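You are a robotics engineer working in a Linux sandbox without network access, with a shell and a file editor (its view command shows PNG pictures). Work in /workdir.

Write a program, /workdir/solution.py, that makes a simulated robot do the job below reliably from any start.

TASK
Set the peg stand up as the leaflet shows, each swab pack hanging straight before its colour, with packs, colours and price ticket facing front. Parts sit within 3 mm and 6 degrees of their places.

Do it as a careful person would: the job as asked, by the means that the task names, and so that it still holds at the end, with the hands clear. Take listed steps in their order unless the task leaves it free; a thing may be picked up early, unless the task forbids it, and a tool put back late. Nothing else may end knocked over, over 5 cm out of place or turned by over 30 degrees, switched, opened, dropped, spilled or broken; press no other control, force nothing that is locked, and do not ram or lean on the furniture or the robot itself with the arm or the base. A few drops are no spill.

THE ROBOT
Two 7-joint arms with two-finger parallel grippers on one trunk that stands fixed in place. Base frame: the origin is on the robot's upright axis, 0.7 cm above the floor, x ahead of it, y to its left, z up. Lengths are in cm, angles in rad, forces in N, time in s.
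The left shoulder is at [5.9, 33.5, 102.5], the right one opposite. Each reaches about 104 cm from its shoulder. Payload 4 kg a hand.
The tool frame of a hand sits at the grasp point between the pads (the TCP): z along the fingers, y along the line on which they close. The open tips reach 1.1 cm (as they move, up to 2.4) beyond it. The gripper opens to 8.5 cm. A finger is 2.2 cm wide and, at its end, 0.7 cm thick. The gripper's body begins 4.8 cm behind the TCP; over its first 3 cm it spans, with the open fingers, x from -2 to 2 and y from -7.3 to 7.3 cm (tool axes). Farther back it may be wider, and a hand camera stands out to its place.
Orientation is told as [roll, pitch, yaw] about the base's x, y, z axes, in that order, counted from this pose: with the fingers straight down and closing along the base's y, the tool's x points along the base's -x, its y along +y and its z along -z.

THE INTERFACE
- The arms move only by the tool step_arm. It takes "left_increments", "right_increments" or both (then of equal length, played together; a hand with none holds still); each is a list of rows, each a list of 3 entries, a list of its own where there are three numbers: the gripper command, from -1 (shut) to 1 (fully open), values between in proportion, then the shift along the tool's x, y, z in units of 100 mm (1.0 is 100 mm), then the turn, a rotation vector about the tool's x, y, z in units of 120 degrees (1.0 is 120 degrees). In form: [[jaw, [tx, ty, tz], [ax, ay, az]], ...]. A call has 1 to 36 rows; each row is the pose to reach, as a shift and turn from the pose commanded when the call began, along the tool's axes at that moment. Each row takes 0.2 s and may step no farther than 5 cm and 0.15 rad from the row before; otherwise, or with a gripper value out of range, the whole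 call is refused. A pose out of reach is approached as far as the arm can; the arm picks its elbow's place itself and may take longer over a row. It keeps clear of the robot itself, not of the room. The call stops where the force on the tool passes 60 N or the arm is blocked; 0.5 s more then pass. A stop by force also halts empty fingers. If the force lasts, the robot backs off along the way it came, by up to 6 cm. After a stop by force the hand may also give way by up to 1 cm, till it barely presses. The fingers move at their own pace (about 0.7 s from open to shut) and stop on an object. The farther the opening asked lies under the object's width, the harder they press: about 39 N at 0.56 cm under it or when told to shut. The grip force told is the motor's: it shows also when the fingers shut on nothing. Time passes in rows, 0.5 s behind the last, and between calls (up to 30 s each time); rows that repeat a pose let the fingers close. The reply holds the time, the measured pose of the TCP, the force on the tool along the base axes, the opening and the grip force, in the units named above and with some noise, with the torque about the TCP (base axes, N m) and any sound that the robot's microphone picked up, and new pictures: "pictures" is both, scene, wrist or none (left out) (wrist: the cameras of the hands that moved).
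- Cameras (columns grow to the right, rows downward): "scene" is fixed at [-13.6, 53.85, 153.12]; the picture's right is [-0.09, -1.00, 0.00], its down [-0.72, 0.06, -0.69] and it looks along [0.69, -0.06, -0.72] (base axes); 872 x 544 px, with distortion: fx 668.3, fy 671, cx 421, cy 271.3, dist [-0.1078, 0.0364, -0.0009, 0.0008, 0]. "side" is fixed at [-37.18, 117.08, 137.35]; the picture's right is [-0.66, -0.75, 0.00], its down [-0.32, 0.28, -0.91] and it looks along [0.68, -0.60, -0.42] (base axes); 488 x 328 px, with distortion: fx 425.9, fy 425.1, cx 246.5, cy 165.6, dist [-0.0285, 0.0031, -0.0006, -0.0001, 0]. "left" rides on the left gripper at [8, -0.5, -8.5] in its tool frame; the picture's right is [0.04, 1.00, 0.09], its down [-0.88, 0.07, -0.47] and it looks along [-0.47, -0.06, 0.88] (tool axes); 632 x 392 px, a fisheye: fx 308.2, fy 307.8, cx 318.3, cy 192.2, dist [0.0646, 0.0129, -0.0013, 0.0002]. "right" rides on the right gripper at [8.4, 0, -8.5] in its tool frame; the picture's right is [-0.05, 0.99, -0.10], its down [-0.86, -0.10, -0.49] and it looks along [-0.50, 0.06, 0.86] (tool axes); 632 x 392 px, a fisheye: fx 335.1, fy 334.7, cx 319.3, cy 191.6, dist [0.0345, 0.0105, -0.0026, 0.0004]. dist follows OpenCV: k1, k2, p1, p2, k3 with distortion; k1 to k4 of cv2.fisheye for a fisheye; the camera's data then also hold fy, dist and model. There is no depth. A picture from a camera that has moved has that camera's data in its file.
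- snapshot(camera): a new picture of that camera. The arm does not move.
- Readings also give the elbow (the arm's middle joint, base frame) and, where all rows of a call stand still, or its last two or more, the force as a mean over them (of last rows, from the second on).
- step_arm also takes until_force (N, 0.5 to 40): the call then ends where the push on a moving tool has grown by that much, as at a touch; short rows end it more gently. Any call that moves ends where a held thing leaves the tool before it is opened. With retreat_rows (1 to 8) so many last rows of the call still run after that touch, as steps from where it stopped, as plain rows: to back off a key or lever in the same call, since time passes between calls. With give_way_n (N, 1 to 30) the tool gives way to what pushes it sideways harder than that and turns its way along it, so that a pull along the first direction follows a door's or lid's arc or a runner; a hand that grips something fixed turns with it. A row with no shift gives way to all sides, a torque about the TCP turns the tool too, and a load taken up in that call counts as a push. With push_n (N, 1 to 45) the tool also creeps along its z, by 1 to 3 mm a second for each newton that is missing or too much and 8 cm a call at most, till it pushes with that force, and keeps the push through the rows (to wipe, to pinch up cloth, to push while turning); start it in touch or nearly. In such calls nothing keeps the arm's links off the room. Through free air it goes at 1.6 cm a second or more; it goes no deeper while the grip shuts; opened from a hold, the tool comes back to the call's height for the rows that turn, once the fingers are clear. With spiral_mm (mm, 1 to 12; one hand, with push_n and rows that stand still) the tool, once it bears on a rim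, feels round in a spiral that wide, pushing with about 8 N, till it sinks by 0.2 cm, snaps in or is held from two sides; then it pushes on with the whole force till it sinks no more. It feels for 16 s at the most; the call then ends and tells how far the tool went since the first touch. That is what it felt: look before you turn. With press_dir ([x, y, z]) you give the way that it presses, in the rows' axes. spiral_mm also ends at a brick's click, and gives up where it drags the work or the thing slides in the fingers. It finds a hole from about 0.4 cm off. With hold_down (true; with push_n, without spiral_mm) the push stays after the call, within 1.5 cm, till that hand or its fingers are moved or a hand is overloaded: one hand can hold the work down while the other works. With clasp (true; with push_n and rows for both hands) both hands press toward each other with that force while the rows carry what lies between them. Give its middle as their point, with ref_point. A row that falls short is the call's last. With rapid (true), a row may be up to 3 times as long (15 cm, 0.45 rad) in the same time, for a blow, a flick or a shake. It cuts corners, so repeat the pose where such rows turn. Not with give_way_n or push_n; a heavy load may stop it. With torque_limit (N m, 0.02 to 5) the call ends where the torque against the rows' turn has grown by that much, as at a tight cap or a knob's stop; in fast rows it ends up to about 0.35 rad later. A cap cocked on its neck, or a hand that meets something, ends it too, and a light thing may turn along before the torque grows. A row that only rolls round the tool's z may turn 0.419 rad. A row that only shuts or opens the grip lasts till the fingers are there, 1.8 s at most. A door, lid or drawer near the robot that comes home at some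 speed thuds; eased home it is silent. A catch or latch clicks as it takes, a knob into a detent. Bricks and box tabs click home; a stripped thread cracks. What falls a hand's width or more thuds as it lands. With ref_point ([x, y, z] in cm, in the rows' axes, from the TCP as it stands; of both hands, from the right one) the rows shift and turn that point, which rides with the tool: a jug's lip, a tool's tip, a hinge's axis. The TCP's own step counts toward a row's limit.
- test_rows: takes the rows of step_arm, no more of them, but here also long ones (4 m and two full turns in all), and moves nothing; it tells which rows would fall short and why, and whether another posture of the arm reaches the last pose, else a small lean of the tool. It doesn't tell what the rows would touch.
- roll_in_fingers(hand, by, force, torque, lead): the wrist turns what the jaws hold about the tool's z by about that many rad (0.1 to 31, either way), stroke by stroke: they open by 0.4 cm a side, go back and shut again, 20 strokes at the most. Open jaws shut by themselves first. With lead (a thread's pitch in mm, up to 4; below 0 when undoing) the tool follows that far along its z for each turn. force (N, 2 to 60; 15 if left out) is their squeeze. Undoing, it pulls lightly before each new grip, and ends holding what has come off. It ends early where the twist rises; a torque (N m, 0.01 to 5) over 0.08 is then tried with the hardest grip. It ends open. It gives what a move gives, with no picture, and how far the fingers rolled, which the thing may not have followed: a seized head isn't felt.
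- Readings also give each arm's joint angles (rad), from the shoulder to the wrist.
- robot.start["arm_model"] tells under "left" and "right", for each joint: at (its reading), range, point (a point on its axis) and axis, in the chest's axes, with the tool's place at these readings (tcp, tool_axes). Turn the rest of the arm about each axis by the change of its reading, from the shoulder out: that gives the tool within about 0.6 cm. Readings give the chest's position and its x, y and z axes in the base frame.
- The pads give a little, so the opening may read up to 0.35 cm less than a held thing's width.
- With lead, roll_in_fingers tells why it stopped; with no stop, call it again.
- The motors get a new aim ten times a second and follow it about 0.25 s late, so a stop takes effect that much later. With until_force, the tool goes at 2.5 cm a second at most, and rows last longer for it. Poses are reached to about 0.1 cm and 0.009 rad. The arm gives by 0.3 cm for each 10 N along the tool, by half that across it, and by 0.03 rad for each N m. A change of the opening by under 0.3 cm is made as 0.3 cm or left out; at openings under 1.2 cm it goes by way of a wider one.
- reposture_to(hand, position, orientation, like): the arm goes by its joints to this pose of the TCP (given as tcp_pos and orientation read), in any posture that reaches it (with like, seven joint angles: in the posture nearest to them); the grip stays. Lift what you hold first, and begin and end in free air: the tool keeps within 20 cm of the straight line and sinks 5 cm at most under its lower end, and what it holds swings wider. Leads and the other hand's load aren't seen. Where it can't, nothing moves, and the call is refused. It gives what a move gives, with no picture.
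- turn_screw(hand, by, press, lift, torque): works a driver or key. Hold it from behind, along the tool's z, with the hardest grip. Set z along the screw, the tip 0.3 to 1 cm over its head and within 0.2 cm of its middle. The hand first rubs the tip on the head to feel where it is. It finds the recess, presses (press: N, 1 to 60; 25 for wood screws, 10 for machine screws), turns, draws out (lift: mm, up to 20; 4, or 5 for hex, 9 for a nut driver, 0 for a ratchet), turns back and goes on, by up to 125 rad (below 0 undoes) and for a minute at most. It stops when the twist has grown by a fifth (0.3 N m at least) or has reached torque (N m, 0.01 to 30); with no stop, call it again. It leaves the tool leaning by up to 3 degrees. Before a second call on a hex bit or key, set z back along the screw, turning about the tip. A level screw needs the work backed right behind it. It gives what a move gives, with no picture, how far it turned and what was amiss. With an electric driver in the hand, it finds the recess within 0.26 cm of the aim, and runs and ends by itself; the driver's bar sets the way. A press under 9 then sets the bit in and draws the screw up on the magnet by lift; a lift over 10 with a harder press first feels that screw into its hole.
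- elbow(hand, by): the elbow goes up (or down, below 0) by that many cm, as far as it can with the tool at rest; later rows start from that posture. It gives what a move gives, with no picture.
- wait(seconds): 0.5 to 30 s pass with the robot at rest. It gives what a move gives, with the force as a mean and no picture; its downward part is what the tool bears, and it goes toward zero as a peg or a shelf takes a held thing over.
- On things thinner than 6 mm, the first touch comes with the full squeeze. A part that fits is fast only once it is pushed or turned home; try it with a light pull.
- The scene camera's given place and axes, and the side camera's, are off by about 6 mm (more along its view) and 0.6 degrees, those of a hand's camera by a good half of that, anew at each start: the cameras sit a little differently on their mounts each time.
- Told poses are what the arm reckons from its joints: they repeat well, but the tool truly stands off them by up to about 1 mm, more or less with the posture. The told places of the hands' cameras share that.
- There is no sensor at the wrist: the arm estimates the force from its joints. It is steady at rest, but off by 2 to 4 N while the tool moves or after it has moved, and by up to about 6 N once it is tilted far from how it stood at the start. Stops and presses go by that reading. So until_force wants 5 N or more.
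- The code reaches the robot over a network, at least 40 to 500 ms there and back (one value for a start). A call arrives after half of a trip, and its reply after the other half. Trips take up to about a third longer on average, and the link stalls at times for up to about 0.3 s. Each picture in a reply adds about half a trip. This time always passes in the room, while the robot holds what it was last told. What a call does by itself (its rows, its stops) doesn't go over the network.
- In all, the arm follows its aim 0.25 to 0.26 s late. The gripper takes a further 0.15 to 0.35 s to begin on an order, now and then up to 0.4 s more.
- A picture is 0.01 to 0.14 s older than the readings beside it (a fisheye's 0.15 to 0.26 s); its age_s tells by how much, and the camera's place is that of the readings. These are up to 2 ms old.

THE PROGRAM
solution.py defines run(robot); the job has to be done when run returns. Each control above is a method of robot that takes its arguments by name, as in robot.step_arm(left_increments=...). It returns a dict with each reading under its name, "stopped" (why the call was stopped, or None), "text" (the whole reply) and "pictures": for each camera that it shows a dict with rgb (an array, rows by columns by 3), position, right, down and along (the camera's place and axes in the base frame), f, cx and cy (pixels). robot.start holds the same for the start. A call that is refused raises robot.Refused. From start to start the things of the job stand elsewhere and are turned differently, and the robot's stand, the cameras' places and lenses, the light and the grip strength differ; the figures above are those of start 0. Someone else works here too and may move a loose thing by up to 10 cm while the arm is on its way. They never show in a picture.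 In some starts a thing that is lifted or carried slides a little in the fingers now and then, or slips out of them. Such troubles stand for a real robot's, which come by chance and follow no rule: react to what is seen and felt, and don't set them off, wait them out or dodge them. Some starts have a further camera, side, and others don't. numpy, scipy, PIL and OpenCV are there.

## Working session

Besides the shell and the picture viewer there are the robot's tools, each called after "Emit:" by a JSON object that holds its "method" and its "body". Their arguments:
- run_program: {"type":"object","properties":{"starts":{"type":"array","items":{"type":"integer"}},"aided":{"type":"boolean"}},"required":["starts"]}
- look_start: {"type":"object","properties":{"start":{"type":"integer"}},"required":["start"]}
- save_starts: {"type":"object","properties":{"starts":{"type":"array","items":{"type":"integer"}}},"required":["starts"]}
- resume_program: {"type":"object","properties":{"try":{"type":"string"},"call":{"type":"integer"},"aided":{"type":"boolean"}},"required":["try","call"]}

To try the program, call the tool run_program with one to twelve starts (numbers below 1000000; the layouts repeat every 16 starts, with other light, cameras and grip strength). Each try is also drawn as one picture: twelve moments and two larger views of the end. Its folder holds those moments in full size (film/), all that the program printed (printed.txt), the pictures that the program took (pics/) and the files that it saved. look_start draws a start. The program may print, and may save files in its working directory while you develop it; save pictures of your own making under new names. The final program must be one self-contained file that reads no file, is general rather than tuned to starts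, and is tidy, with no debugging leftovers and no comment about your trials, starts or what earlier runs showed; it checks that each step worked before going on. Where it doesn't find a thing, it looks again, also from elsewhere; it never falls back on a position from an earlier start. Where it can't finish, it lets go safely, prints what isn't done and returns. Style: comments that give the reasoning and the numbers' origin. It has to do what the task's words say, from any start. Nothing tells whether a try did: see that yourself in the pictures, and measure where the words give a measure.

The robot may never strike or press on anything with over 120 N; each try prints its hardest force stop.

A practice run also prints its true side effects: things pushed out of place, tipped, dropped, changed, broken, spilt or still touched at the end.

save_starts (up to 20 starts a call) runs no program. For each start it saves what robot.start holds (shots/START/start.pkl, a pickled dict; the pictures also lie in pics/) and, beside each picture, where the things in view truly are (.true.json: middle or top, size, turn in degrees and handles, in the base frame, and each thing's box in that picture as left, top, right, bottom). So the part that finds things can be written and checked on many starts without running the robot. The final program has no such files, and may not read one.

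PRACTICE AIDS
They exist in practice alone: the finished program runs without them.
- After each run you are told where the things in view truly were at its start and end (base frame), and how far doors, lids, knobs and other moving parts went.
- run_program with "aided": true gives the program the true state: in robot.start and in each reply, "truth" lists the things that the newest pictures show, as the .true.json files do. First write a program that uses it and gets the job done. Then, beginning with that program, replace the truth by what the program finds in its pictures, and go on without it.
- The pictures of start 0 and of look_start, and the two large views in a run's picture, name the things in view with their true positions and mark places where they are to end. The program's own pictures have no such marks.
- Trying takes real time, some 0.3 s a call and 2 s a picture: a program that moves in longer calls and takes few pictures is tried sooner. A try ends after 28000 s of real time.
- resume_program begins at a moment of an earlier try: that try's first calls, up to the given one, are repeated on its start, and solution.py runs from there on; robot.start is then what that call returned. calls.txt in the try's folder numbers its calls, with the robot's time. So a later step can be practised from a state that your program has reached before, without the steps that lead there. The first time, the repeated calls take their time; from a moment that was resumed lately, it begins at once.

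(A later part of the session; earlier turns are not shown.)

View /workdir/tmp/a.jpg

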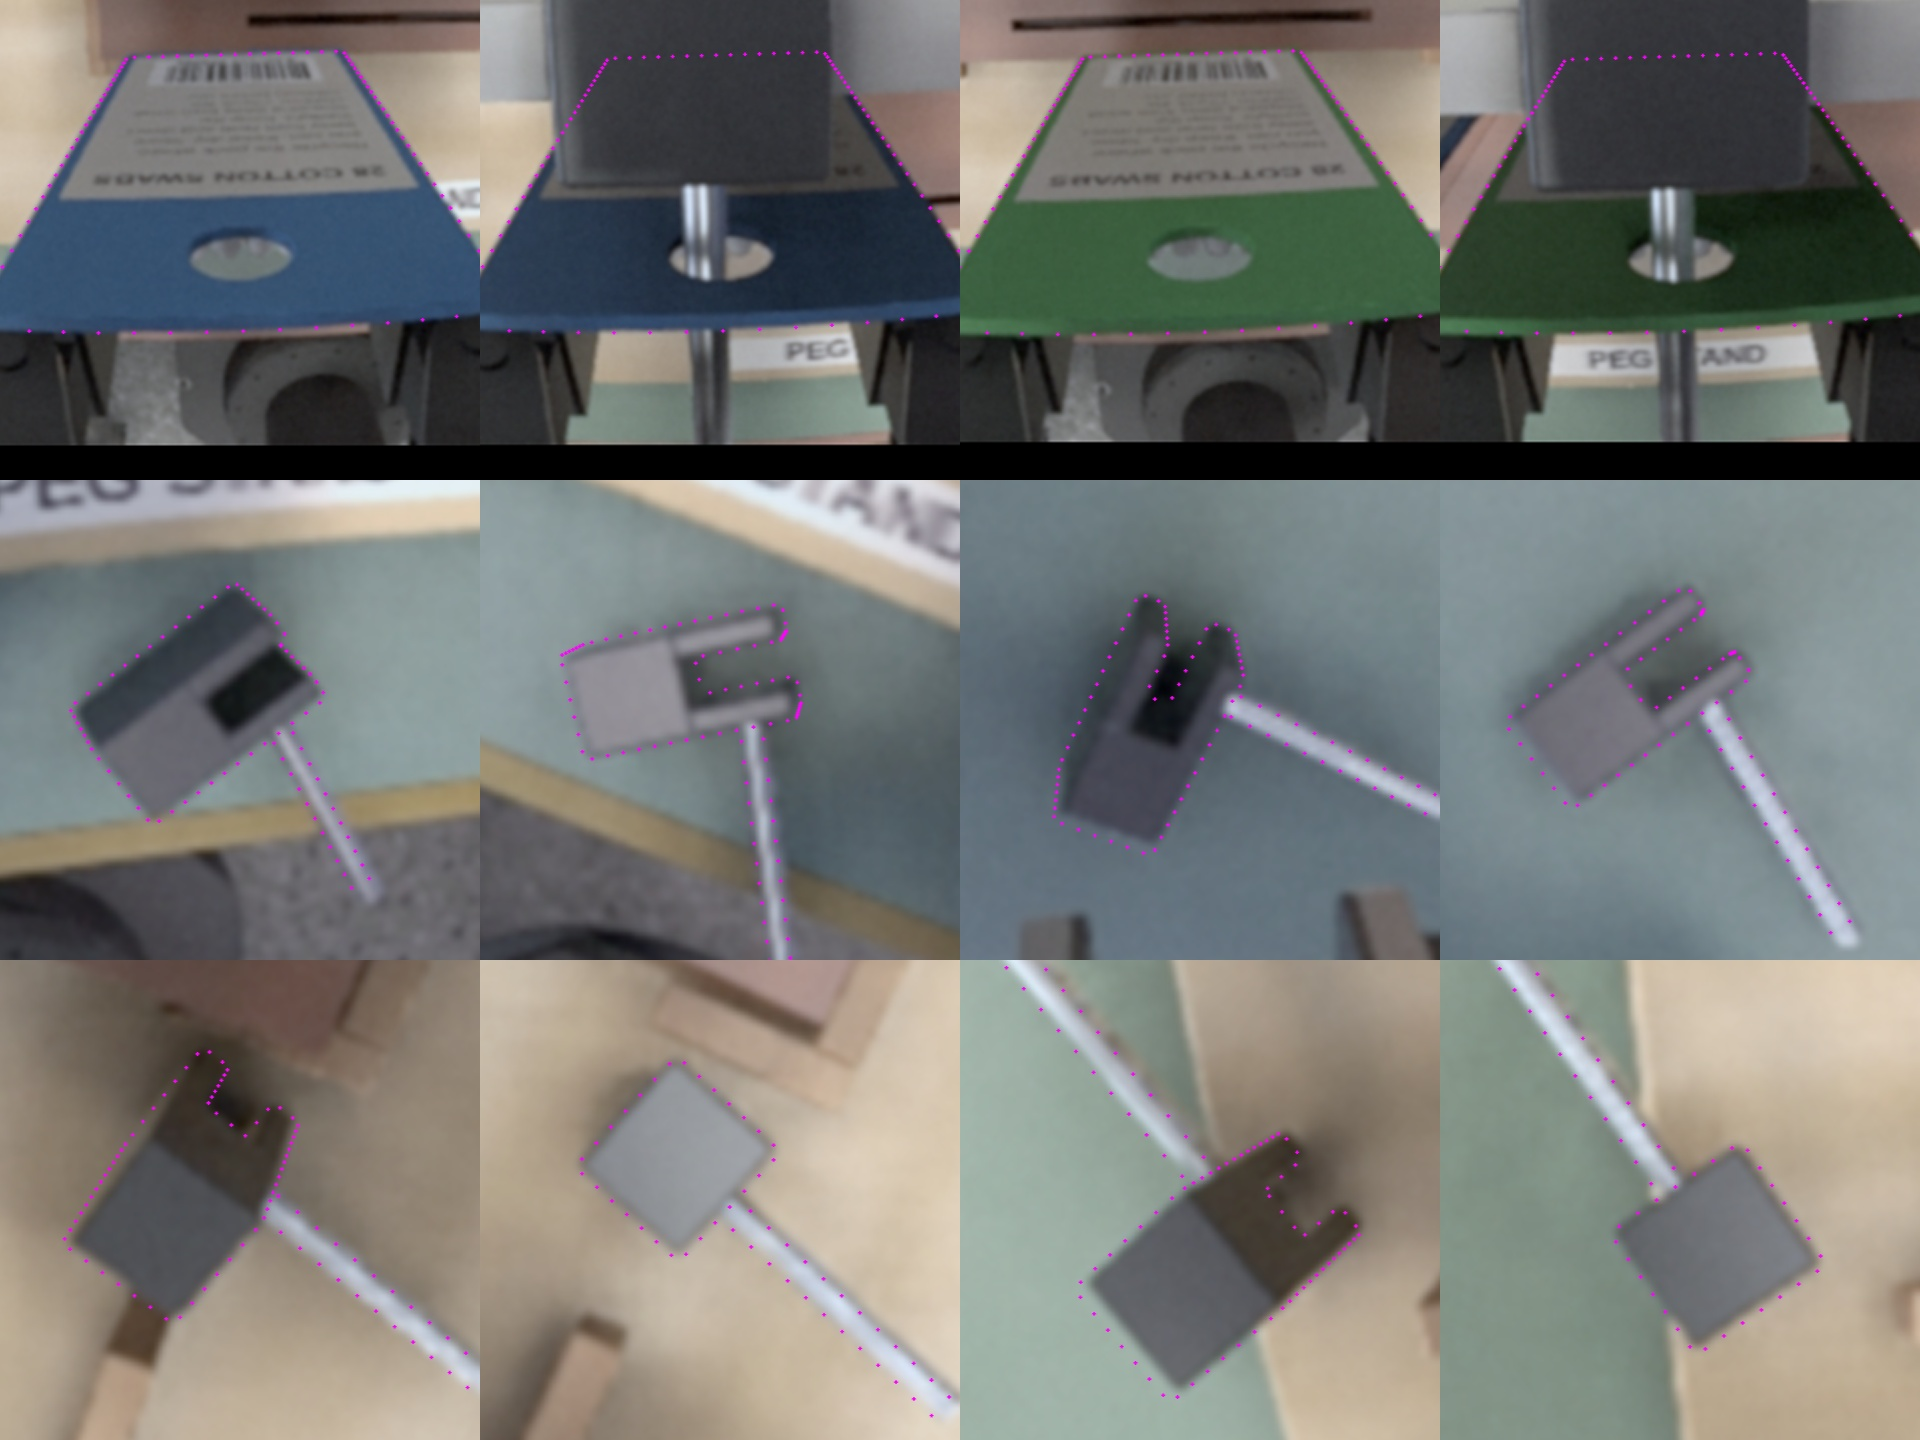

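```bash
cd /workdir && cat mk.sh && wc -l src/*.py && cat src/a_geom.py src/b_models.py
```

```text
cd /workdir; cat src/a_geom.py src/b_models.py src/c_vision.py src/c_fit.py src/c_find.py src/d_arm.py src/e_bench.py src/f_job.py > tmp/all.py
(cat tmp/all.py; echo "RESUME='$1'"; cat src/z_dev.py) > tmp/lib.py; cp tmp/lib.py solution.py
  148 src/a_geom.py
  101 src/b_models.py
   82 src/c_find.py
   64 src/c_fit.py
  138 src/c_vision.py
  157 src/d_arm.py
  247 src/e_bench.py
  410 src/f_job.py
   46 src/x1.py
   31 src/x2.py
   18 src/x3.py
   43 src/x_base.py
   53 src/z_dev.py
 1538 total
import contextlib
import itertools

import cv2
import numpy as np
from scipy import ndimage
from scipy.spatial.transform import Rotation

# ---------------------------------------------------------------- geometry
# Poses are 4 x 4 matrices, lengths are in cm and angles in rad.

X, Y, Z = np.eye(3)
inv = np.linalg.inv
norm = np.linalg.norm


def unit(v):
    return v / (norm(v, axis=-1, keepdims=True) + 1e-12)


def pose(place=(0, 0, 0), axes=np.eye(3)):
    T = np.eye(4)
    T[:3, :3], T[:3, 3] = axes, place
    return T


def shift(x=0.0, y=0.0, z=0.0):
    return pose((x, y, z))


def turn(vector, about=(0, 0, 0)):
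    """The turn by a rotation vector about a point."""
    R = cv2.Rodrigues(np.array(vector, float))[0]
    return pose(about - R @ about, R)


def nudge(v):
    """The pose of six numbers: a shift and a rotation vector."""
    return pose(v[:3]) @ turn(v[3:6])


def rotvec(T):
    return Rotation.from_matrix(T[:3, :3]).as_rotvec()


def apply(T, points):
    return np.asarray(points, float) @ T[:3, :3].T + T[:3, 3]


def heading(v):
    return np.arctan2(v[1], v[0])


def level(angle):
    """The level unit vector with this heading."""
    return np.array([np.cos(angle), np.sin(angle), 0.0])


def wrap(angle):
    return (angle + np.pi) % (2 * np.pi) - np.pi


def frame(place, z, x):
    """The pose with this z axis and its x axis as near as can be to x."""
    z = unit(np.asarray(z, float))
    x = unit(x - z * (z @ x))
    return pose(place, np.c_[x, np.cross(z, x), z])


def between(A, B, step, angle):
    """Poses on the straight way from A (left out) to B, at most step and angle apart."""
    way, spin = B[:3, 3] - A[:3, 3], rotvec(inv(A) @ B)
    n = int(max(norm(way) / step, norm(spin) / angle)) + 1
    return [pose(way * k / n) @ A @ turn(spin * k / n) for k in range(1, n + 1)]


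class Boxes:
    """A set of oriented boxes: the poses of their middles, and their half sizes."""

    def __init__(self, poses, halves):
        self.poses, self.halves = np.reshape(poses, (-1, 4, 4)), np.reshape(halves, (-1, 3))

    @staticmethod
    def spanning(*spans):
        """Each span is (x from, x to, y from, y to, z from, z to)."""
        spans = np.reshape(spans, (-1, 3, 2))
        return Boxes([pose(m) for m in spans.mean(2)], np.ptp(spans, axis=2) / 2)

    def __add__(self, other):
        return Boxes(np.r_[self.poses, other.poses], np.r_[self.halves, other.halves])

    def at(self, T):
        return Boxes(T @ self.poses, self.halves)

    def grown(self, by):
        return Boxes(self.poses, self.halves + by)

    def corners(self):
        signs = np.array(list(itertools.product((-1, 1), repeat=3)))
        return np.concatenate([apply(T, signs * h) for T, h in zip(self.poses, self.halves)])

    def hold(self, points):
        """Which points lie in a box."""
        local = (np.asarray(points) - self.poses[:, None, :3, 3]) @ self.poses[:, :3, :3]
        return (abs(local) <= self.halves[:, None]).all(2).any(0)

    def edges(self, step):
        """Points on the outer edges of the whole, each with its line and its two faces' normals."""
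        for (T, half), i, signs in itertools.product(zip(self.poses, self.halves), range(3),
                                                     itertools.product((-1, 1), repeat=2)):
            faces = np.delete(T[:3, :3].T, i, 0) * np.c_[[*signs]]
            n = int(2 * half[i] / step) + 1
            for t in np.linspace(-half[i], half[i], 2 * n + 1)[1::2]:
                point = T[:3, 3] + np.delete(half, i) @ faces + t * T[:3, i]
                if not self.hold(point + 0.001 * np.array([(1, 1), (1, -1), (-1, 1)]) @ faces).any():
                    yield point, T[:3, i], faces

    def gap(self, other):
        """The least room between two sets, by separating axes; below 0 where they overlap."""
        if not len(self.poses) or not len(other.poses):
            return np.inf
        a, b = np.broadcast_arrays(self.poses[:, None, :3, :3].swapaxes(2, 3),
                                   other.poses[None, :, :3, :3].swapaxes(2, 3))
        crossed = np.cross(a[:, :, :, None], b[:, :, None]).reshape(*a.shape[:2], 9, 3)
        # The small addend gives parallel edges, which have no cross product, a valid axis.
        axes = np.concatenate([a, b, unit(crossed + 1e-6)], axis=2)
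        apart = other.poses[None, :, :3, 3] - self.poses[:, None, :3, 3]
        room = (abs(axes @ apart[..., None])[..., 0]
                - (abs(axes @ a.swapaxes(2, 3)) * self.halves[:, None, None]).sum(3)
                - (abs(axes @ b.swapaxes(2, 3)) * other.halves[None, :, None]).sum(3))
        return room.max(2).min()

    def hide(self, points, eye):
        """Which points have a box between them and the eye."""
        axes, middles = self.poses[:, :3, :3], self.poses[:, None, :3, 3]
        start, way = (points - middles) @ axes, (eye - points) @ axes + 1e-12
        ends = np.stack([(s * self.halves[:, None] - start) / way for s in (-1, 1)])
        enter, leave = ends.min(0).max(2), ends.max(0).min(2)
        return (np.maximum(enter, 0) < np.minimum(leave, 1)).any(0)


NO_BOXES = Boxes([], [])


class Failed(Exception):
    """A step did not work; the text says what was seen or felt."""


# ---------------------------------------------------------------- the kit
# Sizes are measured on the kit at full size; a kit may be some percent smaller throughout.
# A part's frame has its origin amid its underside, its front toward -y and z up. The board's
# frame is that of the foot, which lies between stops amid the board.

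FOOT_TOP, BOARD_THICKNESS = 2.6, 0.9
PANEL_Y, TICKET_Y = 3.5, -4.8           # the middles of the two slots
NOTCHES = (-6.6, 0.0, 6.6)
NOTCH_FLOOR, HOOK_SLOT = 17.4, 1.8      # over the panel's and the hook's underside
PEG = np.array([(0, -0.94, 0.9), (0, -5.92, 1.33)])     # root and tip
PEG_RADIUS, PACK_HOLE = 0.2, 9.9
COLOURS = ("blue", "green", "orange")
QUARTER = np.pi / 2
PB = dict(panel=0, hook=0, pack=0, ticket=0)


class Part:
    """A thing made of boxes in one or more paints, with points along its edges.

    stances are the turns in which it may rest, each with the height at which its paint shows best.
    """

    def __init__(self, name, scale, step, bevel, stances=(), peg=False, clear=(), bare=0, **spans):
        self.name, self.paint = name, next(iter(spans))
        painted = {paint: Boxes.spanning(*np.multiply(s, scale)) for paint, s in spans.items()}
        self.boxes = self.solid = sum(painted.values(), Boxes.spanning(*np.multiply(clear, scale)))
        edges = [(point - bevel * faces.sum(0), along, faces, bevel, paint)
                 for paint in painted for point, along, faces in painted[paint].edges(step)]
        if peg:
            root, tip = PEG * scale
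            edges += [(p, side * unit(tip - root), side * np.array([X, Z]), PEG_RADIUS * scale, "steel")
                      for p in np.linspace(root, tip, 14)[1:-1] for side in (-1, 1)]
            self.solid += Boxes(frame((root + tip) / 2, tip - root, X),
                                [PEG_RADIUS] * 2 + [norm(tip - root) / 2])
        self.points, self.along, self.faces, self.radius, self.paints = map(np.array, zip(*edges))
        self.bare = self.points[:, 2] >= bare * scale
        self.size = np.ptp(self.boxes.corners(), axis=0)
        self.middle = Z * self.size[2] / 2
        self.stances = [(self.resting(turn(spin)), height * scale) for spin, height in stances]

    def resting(self, spin):
        """The pose with this turn, the middle over the origin and the lowest corner level with it."""
        T = spin @ pose(-self.middle)
        return shift(z=-self.solid.at(T).corners()[:, 2].min()) @ T

    def outline(self, eye):
        """Points on the outlines seen from there, their lines, their ways outward, their paints."""
        sight = eye - self.points
        peg = self.paints == "steel"
        outward = unit(np.cross(self.along, sight))
        outward[~peg & ((outward * self.faces.sum(1)).sum(1) < 0)] *= -1
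        points = self.points + outward * self.radius[:, None]
        seen = peg | ((self.faces @ sight[..., None] > 0).sum((1, 2)) == 1)
        # An edge counts only if the line of sight grazes it and meets the part nowhere else.
        seen &= ~self.boxes.hide(points + (0.04 + self.radius[:, None]) * outward - sight, eye)
        return points[seen], self.along[seen], outward[seen], self.paints[seen]


class Kit:
    """The parts, and the fittings of the board, at one scale."""

    def __init__(self, scale):
        self.scale = scale
        on_top = (FOOT_TOP, FOOT_TOP + 0.01)
        self.foot = Part("foot", scale, 0.9, 0, brown=[(-10.93, 10.93, -5.93, 5.93, 0, FOOT_TOP)],
                         slot=[(-9.55, 9.55, PANEL_Y - 0.45, PANEL_Y + 0.45, *on_top),
                               (-6.05, 6.05, TICKET_Y - 0.2, TICKET_Y + 0.2, *on_top)])
        teeth = np.r_[-9.5, np.add.outer(NOTCHES, (-1.05, 1.05)).ravel(), 9.5].reshape(-1, 2)
        self.panel = Part("panel", scale, 0.5, PB["panel"], [(0 * X, 16.5)], bare=3,
                          white=[(-9.5, 9.5, -0.4, 0.4, 0, NOTCH_FLOOR)]
                          + [(*x, -0.4, 0.4, NOTCH_FLOOR, 19) for x in teeth])
        self.hook = Part("hook", scale, 0.3, PB["hook"], peg=True,
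                         stances=[(QUARTER * v, 1.4) for v in (0 * X, Y, -Y, -X, 2 * X)],
                         black=[(-1, 1, -0.94, 0.94, HOOK_SLOT, 3.8), (-1, 1, 0.44, 0.94, 0, HOOK_SLOT),
                                (-1, 1, -0.94, -0.44, 0, HOOK_SLOT)])
        self.packs = {colour: Part(colour + " pack", scale, 0.4, PB["pack"], [(0 * X, 9.7)], bare=8.6,
                                   clear=[(-2.2, 2.2, -1.5, -0.1, 0.4, 8.2)],
                                   **{colour: [(-2.8, 2.8, -0.1, 0.1, 0, 11.2)]}) for colour in COLOURS}
        self.ticket = Part("ticket", scale, 0.4, PB["ticket"], [(0 * X, 2.8)], bare=1.5,
                           yellow=[(-6, 6, -0.15, 0.15, 0, 4)])
        # Middle, half size and height of: the racks of panel and ticket, the hooks' rail, the
        # packs' holders and the stops round the foot.
        fittings = [(-25, 9.5, 10.3, 1.15, 2), (-25, 2, 6.8, 0.95, 1.2), (-25, -5, 8.5, 0.4, 2.6),
                    (19, 6.8, 3.6, 1.55, 2), (19, -8.2, 3.6, 1.55, 2), (30.5, -0.7, 3.6, 1.55, 2),
                    (0, 0, 11.9, 6.9, 0.7)]
        self.fittings = self.foot.boxes + Boxes.spanning(
            *scale * np.array([(x - a, x + a, y - b, y + b, 0, h) for x, y, a, b, h in fittings]))
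        # Behind the board stands the leaflet, leaning back by 20 degrees.
        self.leaflet = Boxes.spanning((-20, 50, 0, 9, 0, 29)).at(shift(y=19) @ turn(-0.35 * X))
        self.ground = Boxes.spanning(scale * np.array([-37, 37, -14, 14, -5, 0]),
                                     (-200, 200, -30, 200, -50, -BOARD_THICKNESS * scale))

    def named(self, name):
        return next(part for part in (self.panel, self.hook, self.ticket, *self.packs.values()) if part.name == name)

    def floor(self, points):
        """The height of the bench, the board or the foot under these points of the board's frame."""
        x, y = abs(np.moveaxis(points, -1, 0)[:2]) / self.scale
        return self.scale * (FOOT_TOP * ((x < 11) & (y < 6)) - BOARD_THICKNESS * ((x > 37) | (y > 14)))
```

```bash
cd /workdir && cat src/c_vision.py src/c_fit.py
```

```text
# ---------------------------------------------------------------- pictures


def sample(image, pixels):
    """The image's values at these pixels (..., 2)."""
    flat = pixels.reshape(len(pixels), -1, 2).astype(np.float32)
    values = cv2.remap(image, flat, None, cv2.INTER_LINEAR)
    return values.reshape(pixels.shape[:-1] + image.shape[2:])


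class View:
    """A picture with its lens and the camera's pose; a hand's picture also has the tool's."""

    def __init__(self, picture, tool=None, opening=None):
        self.rgb = cv2.GaussianBlur(np.asarray(picture["rgb"], np.float32), (0, 0), 0.7)
        left, _, right = np.linalg.svd(np.c_[picture["right"], picture["down"], picture["along"]])
        self.told = pose(picture["position"], left @ right)
        self.focal = np.array([picture["f"], picture.get("fy", picture["f"])])
        self.centre = np.array([picture["cx"], picture["cy"]])
        self.dist = np.array(picture.get("dist", np.zeros(5)))
        self.fisheye = picture.get("model") == "fisheye"
        self.tool = tool
        self.fingers = NO_BOXES if tool is None else finger_boxes(opening).at(tool)
        self.correct(np.eye(4), (200, 200, 200))

    def correct(self, mount, white):
        """Take in how the camera truly sits, and the colour in which it shows white paper."""
        self.camera, self.white, self.maps = self.told @ mount, np.float32(white), {}
        return self

    def lens(self, points):
        """The pixels of points that are given in the camera's frame."""
        x, y, z = np.moveaxis(points, -1, 0)
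        k = self.dist
        if self.fisheye:
            r = np.hypot(x, y) + 1e-9
            t = np.minimum(np.arctan2(r, z), 1.5)
            gain = t * (1 + t * t * (k[0] + t * t * (k[1] + t * t * (k[2] + t * t * k[3])))) / r
            flat = x * gain, y * gain
        else:
            x, y = x / np.maximum(z, 1), y / np.maximum(z, 1)
            r2 = np.minimum(x * x + y * y, 1.5)     # the polynomial holds only over the picture
            gain = 1 + r2 * (k[0] + r2 * (k[1] + r2 * k[4])) + 2 * (k[2] * y + k[3] * x)
            flat = x * gain + k[3] * r2, y * gain + k[2] * r2
        return np.stack(flat, -1) * self.focal + self.centre

    def pixels(self, points):
        return self.lens(apply(inv(self.camera), points))

    def shows(self, pixels, border=3):
        size = np.array(self.rgb.shape[1::-1])
        return ((pixels > border) & (pixels < size - 1 - border)).all(-1)

    def likeness(self, paint):
        if paint not in self.maps:
            self.maps[paint] = likeness(self.rgb * 200 / self.white, paint).astype(np.float32)
        return self.maps[paint]

    def paint_at(self, paint, points):
        """Two numbers for each point: its likeness to the paint and 1, or zeros if it is unseen."""
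        if (paint, "seen") not in self.maps:
            seen = np.ones(self.rgb.shape[:2], np.float32)
            for corners in self.pixels(self.fingers.corners()).reshape(-1, 8, 2):
                cv2.fillConvexPoly(seen, cv2.convexHull(corners.astype(np.int32)), 0)
            self.maps[paint, "seen"] = np.dstack([self.likeness(paint) * seen, seen])
        return sample(self.maps[paint, "seen"], self.pixels(points))


def plane(T, xs, ys):
    """The points of a grid in T's x-y plane, as rows (y) by columns (x)."""
    x, y = np.meshgrid(xs, ys)
    return apply(T, np.stack([x, y, 0 * x], -1))


def tints(rgb):
    """Logarithms of red over green and of green over blue: shade and exposure drop out."""
    logs = np.log(rgb + 6)
    return logs[..., :2] - logs[..., 1:]


def likeness(rgb, paint):
    """How much these colours, with white paper at 200, look like a paint (about 0 to 1).

    The limits lie between the tints measured on the parts and on what is round them: wood at
    (0.10, 0.21), the foot at (0.30, 0.14), the bench at (-0.18, 0.03), all greys near zero.
    """
    def ramp(value, none, full):
        return ((value - none) / (full - none)).clip(0, 1)

    red, yellow = np.moveaxis(tints(rgb), -1, 0)
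    light = np.log((rgb.mean(-1) + 6) / 160)        # zero for the wood
    tinge = np.hypot(red + 0.015, yellow + 0.025)
    return {
        "brown": lambda: -np.log(rgb[..., 1] + 10),
        "slot": lambda: -np.log(rgb[..., 0] + 10),
        "white": lambda: ramp(tinge, 0.17, 0.05) * ramp(light, -1.3, -0.4),
        "steel": lambda: ramp(tinge, 0.17, 0.05) * ramp(light, -1.2, -0.5),
        # Deep shade takes on the tint of what lights it, so the darker, the more tinge is allowed.
        "black": lambda: ramp(light, 0.15, -0.55) * ramp(
            np.hypot(red + 0.02, yellow + 0.07) + 0.3 * (light + 0.75).clip(-0.7, 0), 0.17, 0.08),
        "blue": lambda: ramp(yellow, -0.1, -0.35) * ramp(red, -0.05, -0.25),
        "green": lambda: ramp(yellow - red, 0.35, 0.8) * ramp(red, -0.1, -0.3),
        "orange": lambda: ramp(yellow + red, 0.55, 1.0) * ramp(red, 0.2, 0.35),
        "yellow": lambda: ramp(yellow - 1.5 * red, 0.12, 0.5) * ramp(abs(red - 0.11), 0.28, 0.17),
    }[paint]()


def rough_boards(views, shoulder, heights):
    """Likely poses of the board, best first: a dark red foot amid pale wood on a green bench.

    Each picture is laid flat at each height and correlated with that pattern of tints, which a
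    colour cast doesn't change. The pictures agree only at the true height.
    """
    cell = 1.5
    grid = np.arange(-110, 110, cell)
    x, y = abs(np.array(np.meshgrid(np.arange(-28, 29) * cell, np.arange(-12, 13) * cell)))
    wood, foot = (x < 35.5) & (y < 13.5), (x < 10.6) & (y < 5.8)
    pattern = np.float32([(-0.25, 0.15), (0.18, 0.40), (0.50, 0.20)])[wood * 1 + foot]
    pattern -= pattern.mean((0, 1))
    found = []
    for z in heights:
        flat = pose((*shoulder[:2], z))
        layers = []
        for view in views:
            pixels = view.pixels(plane(flat, grid, grid))
            tint = tints(cv2.blur(view.rgb, (5, 5)))
            layers.append(sample((tint - np.median(tint, (0, 1))).clip(-0.7, 0.7), pixels))
        merged = np.mean(layers, 0)
        for yaw in np.radians(np.arange(0, 180, 3)):
            turned = sample(merged, (plane(turn(yaw * Z), grid, grid)[..., :2] - grid[0]) / cell)
            score = cv2.matchTemplate(turned, pattern, cv2.TM_CCORR)
            _, best, _, (col, row) = cv2.minMaxLoc(score)
            T = flat @ turn(yaw * Z) @ shift(grid[col + 28], grid[row + 12])
            # The pattern is the same both ways round; the stand's front is toward the robot.
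            found.append((best, T if apply(inv(T), shoulder)[1] < 0 else T @ turn(np.pi * Z)))
    return [T for _, T in sorted(found, key=lambda f: -f[0])]


def trace(part, T, view, reach, others):
    """Look for the part's outline up to reach pixels to either side of where it is expected.

    Gives the outline's points that were found, the normals there, the pixels at which they were
    found, and how many points should have shown.
    """
    eye = view.camera[:3, 3]
    points, along, outward, paints = part.outline(apply(inv(T), eye))
    pixels, ahead, beside = (view.pixels(apply(T, points + 0.01 * d)) for d in (0, along, outward))
    clear = view.shows(pixels) & ~(others + view.fingers).hide(apply(T, points), eye)
    if not clear.any():
        return points[clear], pixels[clear], pixels[clear], 0
    tangent = unit(ahead - pixels)
    normal = tangent[:, ::-1] * (1, -1)
    normal *= np.sign((normal * (beside - pixels)).sum(1, keepdims=True))
    steps = np.arange(-reach - 2, reach + 2.1, 0.5)
    lines = pixels[:, None] + normal[:, None] * steps[:, None]
    colour = np.sqrt(sum(sample(view.rgb, lines + k * tangent[:, None]) for k in (-1, 0, 1)) / 3)
    like = np.zeros(lines.shape[:2])
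    for paint in set(paints):
        like[paints == paint] = sample(view.likeness(paint), lines[paints == paint])
    # An outline is a step in colour (over 2 px) at which the part's paint ends (over 4 px).
    step = norm(colour[:, 6:-2] - colour[:, 2:-6], axis=2) * view.shows(lines[:, 4:-4])
    ends = (like[:, :-8] - like[:, 8:]).clip(0, 0.5)
    peak = (step[:, 1:-1] >= step[:, :-2]) & (step[:, 1:-1] > step[:, 2:])
    merit = (np.minimum(step, 3) * ends * np.exp(-(steps[4:-4] / reach) ** 2))[:, 1:-1] * peak
    rows, best = np.arange(len(points)), merit.argmax(1) + 1
    before, at, after = (step[rows, best + k] for k in (-1, 0, 1))
    offset = steps[best + 4] + 0.25 * (after - before) / np.maximum(2 * at - before - after, 1e-6)
    found = clear & (merit.max(1) > 0.03)
    return points[found], normal[found], (pixels + normal * offset[:, None])[found], clear.sum()


def fit(part, views, place, doubt, reaches, others=NO_BOXES, mount=None):
    """Fit the numbers x of the pose place(x) to the part's outlines in the views.

    x starts at zero, give or take doubt. With mount(x) the camera's mount is fitted too. Gives x
    and the share of the outline that lies within 1.2 px of an edge in the pictures.
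    """
    # A last, hidden number tells by how many pixels blur and bevels widen or narrow the part.
    x, doubt = np.zeros(len(doubt) + 1), np.r_[doubt, 0.5]

    def errors(x):
        T, out = place(x[:-1]), []
        for view, (points, normal, pixels, _) in zip(views, traces):
            if mount:
                view.camera = view.told @ mount(x[:-1])
            out.append(((view.pixels(apply(T, points)) - pixels) * normal).sum(1))
        return np.concatenate(out) + x[-1]

    for reach in reaches:
        traces = [trace(part, place(x[:-1]), view, reach, others) for view in views]
        slopes = np.array([errors(x + d) - errors(x) for d in 1e-5 * np.eye(len(x))]) / 1e-5
        for spread in np.maximum(reach * np.array([0.5, 0.3, 0.2, 0.15, 0.15]), 0.4):
            error = errors(x)
            # Cauchy's weights drop outliers; some five points in a row err alike and count as one.
            weighted = slopes / (spread ** 2 + error ** 2) / 5
            x = x - np.linalg.solve(weighted @ slopes.T + np.diag(doubt ** -2),
                                    weighted @ error + x / doubt ** 2)
        error = errors(x)
    fit.bias = x[-1]  #dev
    return x[:-1], (abs(error) < 1.2).sum() / max(sum(t[3] for t in traces), 10)
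```

```bash
cd /workdir && cat src/c_find.py src/d_arm.py
```

```text
def cover(part, views, poses):
    """For each pose: how much more of the part's paints lies just inside its edges than outside."""
    scores = []
    for paint in sorted(set(part.paints)):
        some = np.flatnonzero((part.paints == paint) & part.bare)
        some = some[np.linspace(0, len(some) - 1, min(len(some), 36)).astype(int)]
        outward = part.faces[some].sum(1)
        inset = np.minimum(0.3, part.size / 2) * (part.radius[some, None] == 0)
        probes = np.r_[part.points[some] - inset * outward, part.points[some] + 0.7 * outward]
        points = (probes @ poses[:, :3, :3].swapaxes(1, 2) + poses[:, None, :3, 3])
        sums = sum(view.paint_at(paint, points) for view in views).reshape(len(poses), 2, -1, 2).sum(2)
        inside, outside = (sums[..., 0] / (sums[..., 1] + 0.3 * len(some))).T
        scores.append(inside - outside)
    return np.mean(scores, 0)


def spots(paint, views, points, cell, most):
    """The grid points at which all views show the paint, while the surroundings don't."""
    like, seen = np.moveaxis([view.paint_at(paint, points) for view in views], -1, 0)
    agreed = (np.sqrt(like).sum(0) / (seen.sum(0) + 0.3)) ** 2 * (seen.sum(0) > 1.5)
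    blob = ndimage.gaussian_filter(agreed, 0.6 / cell) - ndimage.gaussian_filter(agreed, 2.5 / cell)
    peaks = (blob == ndimage.maximum_filter(blob, int(3 / cell))) & (blob > max(0.02, blob.max() / 4))
    return points[peaks][np.argsort(-blob[peaks])[:most]]


def search(part, views, T, rise, floor):
    """The best covered pose near T, turned any way about the vertical.

    A climb starts from each of many headings and takes ever smaller random steps, of which it
    keeps the best; the worse climbs drop out on the way.
    """
    random = np.random.default_rng(0)
    middle = apply(T, part.middle)
    lowest = middle[2] - floor(middle) - 0.4 * rise
    poses = np.array([turn(a * Z, middle) for a in np.radians(np.arange(0, 360, 8))]) @ T @ pose(part.middle)
    for wide, keep in ((0.6, 45), (0.45, 45), (0.3, 25), (0.25, 12), (0.2, 6), (0.15, 3), (0.1, 2),
                       (0.1, 1), (0.05, 1), (0.05, 1)):
        tries = np.repeat(poses, 20, 0)
        noise = wide * random.normal(size=(len(tries), 5)) * (np.arange(len(tries)) % 20 > 0)[:, None]
        tries[:, :3, :3] = Rotation.from_rotvec(0.2 * noise[:, 3:4] * Z).as_matrix() @ tries[:, :3, :3]
        tries[:, :3, 3] += noise[:, :3] * (1, 1, rise) + noise[:, 4:] * tries[:, :3, 0] * (part.size[0] / 2 - 1)
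        tries[:, 2, 3] = np.maximum(tries[:, 2, 3], floor(tries[:, :3, 3]) + lowest)
        score = cover(part, views, tries @ pose(-part.middle)).reshape(-1, 20)
        best = 20 * np.arange(len(poses)) + score.argmax(1)
        poses = tries[best[np.argsort(-score.max(1))[:keep]]]
    return poses[0] @ pose(-part.middle)


def refine(part, views, T, others, doubt, about=(0, 0, 0), reaches=(8, 5, 3, 2)):
    """T fitted to the part's outlines, and the share of them that fits."""
    def place(x):
        return T @ pose(x[:3]) @ turn(x[3:], about)

    x, share = fit(part, views, place, doubt, reaches, others)
    return place(x), share


def frontness(part, views, T):
    """Above zero if the flat part at T has its front forward: backs are plain, fronts are not."""
    wide, _, high = part.size
    face = plane(T @ turn(QUARTER * X), np.linspace(-0.35, 0.35, 40) * wide, np.linspace(0.55, 0.68, 5) * high)
    votes = []
    for view in views:
        aside = unit(apply(inv(T), view.camera[:3, 3]) - part.middle)[1]
        pixels = view.pixels(face)
        clear = view.shows(pixels) & ~view.fingers.hide(face.reshape(-1, 3), view.camera[:3, 3]).reshape(5, -1)
        if abs(aside) > 0.25 and clear.mean() > 0.4:
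            busy = tints(sample(view.rgb, pixels)[clear])[:, 0].std()
            votes.append(np.log(busy / 0.05) * -np.sign(aside))
            log("      busy", part.name, aside, busy)  #dev
    return sum(votes)


def stripes(views, T, scale):
    """The colours under the notches of the panel at T, from left to right."""
    def likeness_under(x, colour):
        points = apply(T, scale * np.linspace((x, -0.4, 5), (x, -0.4, 12), 8))
        return sum(view.paint_at(colour, points)[:, 0].sum() for view in views)

    return max(itertools.permutations(COLOURS), key=lambda order: sum(map(likeness_under, NOTCHES, order)))


# ---------------------------------------------------------------- the arm

FULL_OPENING = 8.5
FINGERS_DOWN = np.diag([-1.0, 1, -1])               # the tool's axes at orientation zero
ROW_STEP, ROW_ANGLE, MOST_ROWS = 3.5, 0.14, 36      # a row may go 5 cm and 0.15 rad


def tip_reach(opening):
    """How far the tips stand beyond the TCP: they swing on links, 1.1 cm open, 2.4 cm shut."""
    return np.sqrt(5.75 ** 2 - (opening / 2 - 0.55) ** 2) - 3.3


def finger_boxes(opening):
    """Both fingers in the tool frame, as pictures show them: tip, root and the link behind it."""
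    y, z = opening / 2, tip_reach(opening)
    joint, knuckle = np.array([0, y + 1.3, z - 4.3]), np.array([0, 5.5 + 0.23 * y, z - 9.9])
    finger = (Boxes.spanning((-1.1, 1.1, y, y + 0.75, z - 0.7, z),
                             (-1.1, 1.1, y, y + 1.35, z - 4.0, z - 0.7),
                             (-1.4, 1.4, y - 0.3, y + 1.5, z - 6.5, z - 4.0))
              + Boxes(frame((joint + knuckle) / 2, joint - knuckle, X),
                      (1.5, 0.85, norm(joint - knuckle) / 2 + 0.3)))
    return finger + finger.at(turn(np.pi * Z))


def hand_boxes(opening):
    """The fingers, the palm, the wrist, the plug and the housing on its sides, and the camera."""
    return finger_boxes(opening) + Boxes.spanning(
        (-2, 2, -4.3, 4.3, -10.3, -4.8), (-3.8, 3.8, -3.8, 3.8, -34, -10.3),
        (-5.4, -3, -1.7, 1.7, -12, -8.4), (3, 7.7, -4.6, 4.6, -16.5, -14.1),
        (5.5, 10.5, -2, 2, -12.3, -7.8))


class Arm:
    """The left arm, which does the whole job, and its last readings."""

    def __init__(self, robot):
        self.robot, self.jaw = robot, 1.0
        self.note(robot.start)
        model = robot.start["arm_model"]["left"]
        points = np.array(model["point"] + [model["tcp"]]) + robot.start["chest position"]
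        self.shoulder = np.r_[points[0, :2], points[1, 2]]
        self.upper, self.fore, self.hand = (norm(points[i + 2] - points[i]) for i in (1, 3, 5))
        self.limits = np.array(model["range"])

    def note(self, reply):
        spin = Rotation.from_euler("xyz", reply["left_orientation"]).as_matrix()
        self.tool = self.aim = pose(reply["left_tcp_pos"], spin @ FINGERS_DOWN)
        self.opening = reply["left_width"]
        self.force = np.array(reply["left_contact_force"])
        self.joints = np.array(reply["left_joint angles"])
        self.stopped = reply["stopped"]

    # -- what the arm can reach

    def wrist(self, T):
        """The wrist's place, from the shoulder, with the tool at T."""
        return T[:3, 3] - self.hand * T[:3, 2] - self.shoulder

    def posture(self, T, like=None):
        """The handiest joint angles for T and their strain; None and infinity if out of reach.

        The arm is taken as ball joint, hinge, ball joint (true to about 1 cm), with turns about
        z and y by turns. The third joint is free, so its values are tried one by one.
        """
        w = self.wrist(T)
        bend = (w @ w - self.upper ** 2 - self.fore ** 2) / (2 * self.upper * self.fore)
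        if abs(bend) > 0.98:
            return None, np.inf
        q3 = np.linspace(-1.5, 1.5, 31)
        q4 = np.full_like(q3, np.arccos(bend))
        out, aside = self.fore * np.sin(q4) * (np.cos(q3), np.sin(q3))
        ahead = np.sqrt(np.maximum(w[0] ** 2 + w[1] ** 2 - aside ** 2, 0))
        q2 = np.arctan2(ahead, w[2]) - np.arctan2(out, self.upper + self.fore * bend)
        q1 = np.arctan2(aside, ahead) - heading(w)
        forearm = (Rotation.from_euler("ZY", np.c_[-q1, q2])
                   * Rotation.from_euler("ZY", np.c_[q3, q4]))
        M = forearm.inv().as_matrix() @ T[:3, :3]
        q5, q7 = np.arctan2(M[:, 1, 2], M[:, 0, 2]), np.arctan2(-M[:, 2, 1], M[:, 2, 0])
        q6 = np.arccos(M[:, 2, 2].clip(-1, 1))
        q = np.r_[np.c_[q1, q2, q3, q4, q5, q6, q7],
                  np.c_[q1, q2, q3, q4, wrap(q5 + np.pi), -q6, wrap(q7 + np.pi)]]
        strain = np.where(np.tile(ahead, 2) > 3, self.strain(q), np.inf)
        best = np.argmin(strain if like is None else strain + 2 * ((q - like) ** 2).sum(1))
        return (q[best], strain[best]) if np.isfinite(strain[best]) else (None, np.inf)

    def strain(self, q):
        """Low with the elbow up, the forearm unrolled and every joint far from its ends."""
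        spare = np.minimum(q - self.limits[:, 0], self.limits[:, 1] - q)
        near_end = (np.maximum(0.5 - spare, 0) ** 2).sum(-1)
        strain = q[..., 2] ** 2 + 0.5 * q[..., 4] ** 2 + 0.08 * q[..., 6] ** 2 + 12 * near_end
        return np.where(spare.min(-1) > 0.03, strain, np.inf)

    def within_reach(self, T):
        """T, shifted level as far as needed for an elbow that is neither straight nor folded."""
        w = self.wrist(T)
        least, most = (np.sqrt(max(d ** 2 - w[2] ** 2, 15 ** 2))
                       for d in (26.5, self.upper + self.fore - 2))
        out = norm(w[:2])
        return pose(level(heading(w)) * (np.clip(out, least, most) - out)) @ T

    # -- moving

    def play(self, poses, **options):
        """Run through the poses, one a row; False if something stopped the arm.

        Rows count from the pose last commanded, the aim. It is known as long as the arm got there.
        """
        for first in range(0, len(poses), MOST_ROWS):
            goals = poses[first:first + MOST_ROWS]
            rows = [[self.jaw, (S[:3, 3] / 10).tolist(), (rotvec(S) / np.radians(120)).tolist()]
                    for S in inv(self.aim) @ goals]
            self.note(self.robot.step_arm(left_increments=rows, **options))
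            if self.stopped:
                return False
            if self.is_at(goals[-1]):
                self.aim = goals[-1]
        return True

    def line(self, *goals, step=ROW_STEP, angle=ROW_ANGLE, **options):
        """Go straight from goal to goal."""
        legs = zip((self.aim,) + goals, goals)
        return self.play([T for A, B in legs for T in between(A, B, step, angle)], **options)

    def is_at(self, T):
        return norm(T[:3, 3] - self.tool[:3, 3]) < 0.8 and norm(rotvec(inv(T) @ self.tool)) < 0.05

    def grip(self, opening):
        self.jaw = float(np.clip(2 * opening / FULL_OPENING - 1, -1, 1))
        self.play([self.aim] * 2)

    def swing(self, A, B):
        """Poses from A to B round the shoulder, turning the way that the last joint allows."""
        def split(T):
            across = np.cross(-Z, T[:3, 2])
            lean = unit(across) * np.arctan2(norm(across), -T[2, 2])
            outward = heading(self.wrist(T))        # where the last joint is in mid range
            twist = outward + wrap(heading((turn(-lean) @ T)[:3, 0]) - outward)
            place = T[:3, 3] - self.shoulder
            return np.r_[lean, twist, heading(place), norm(place[:2]), place[2]]

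        a, b = split(A), split(B)
        d = b - a
        length = norm([d[4] * max(a[5], b[5]), d[5], d[6]])
        n = int(max(length / ROW_STEP, (norm(d[:3]) + abs(d[3])) / ROW_ANGLE)) + 1
        return [self.within_reach(pose(self.shoulder + v[5] * level(v[4]) + v[6] * Z) @ turn(v[:3])
                                  @ frame((0, 0, 0), -Z, level(v[3])))
                for v in np.linspace(a, b, n + 1)[1:-1]] + [B]

    def reposture(self, T, joints):
        """Go to T by the joints, ending near these angles; nothing moves if that is refused."""
        spin = Rotation.from_matrix(T[:3, :3] @ FINGERS_DOWN).as_euler("xyz")
        log("reposture", self.joints, joints, self.is_at(T))  #dev
        with contextlib.suppress(self.robot.Refused):
            self.note(self.robot.reposture_to(hand="left", position=T[:3, 3].tolist(),
                                              orientation=spin.tolist(), like=joints.tolist()))
```

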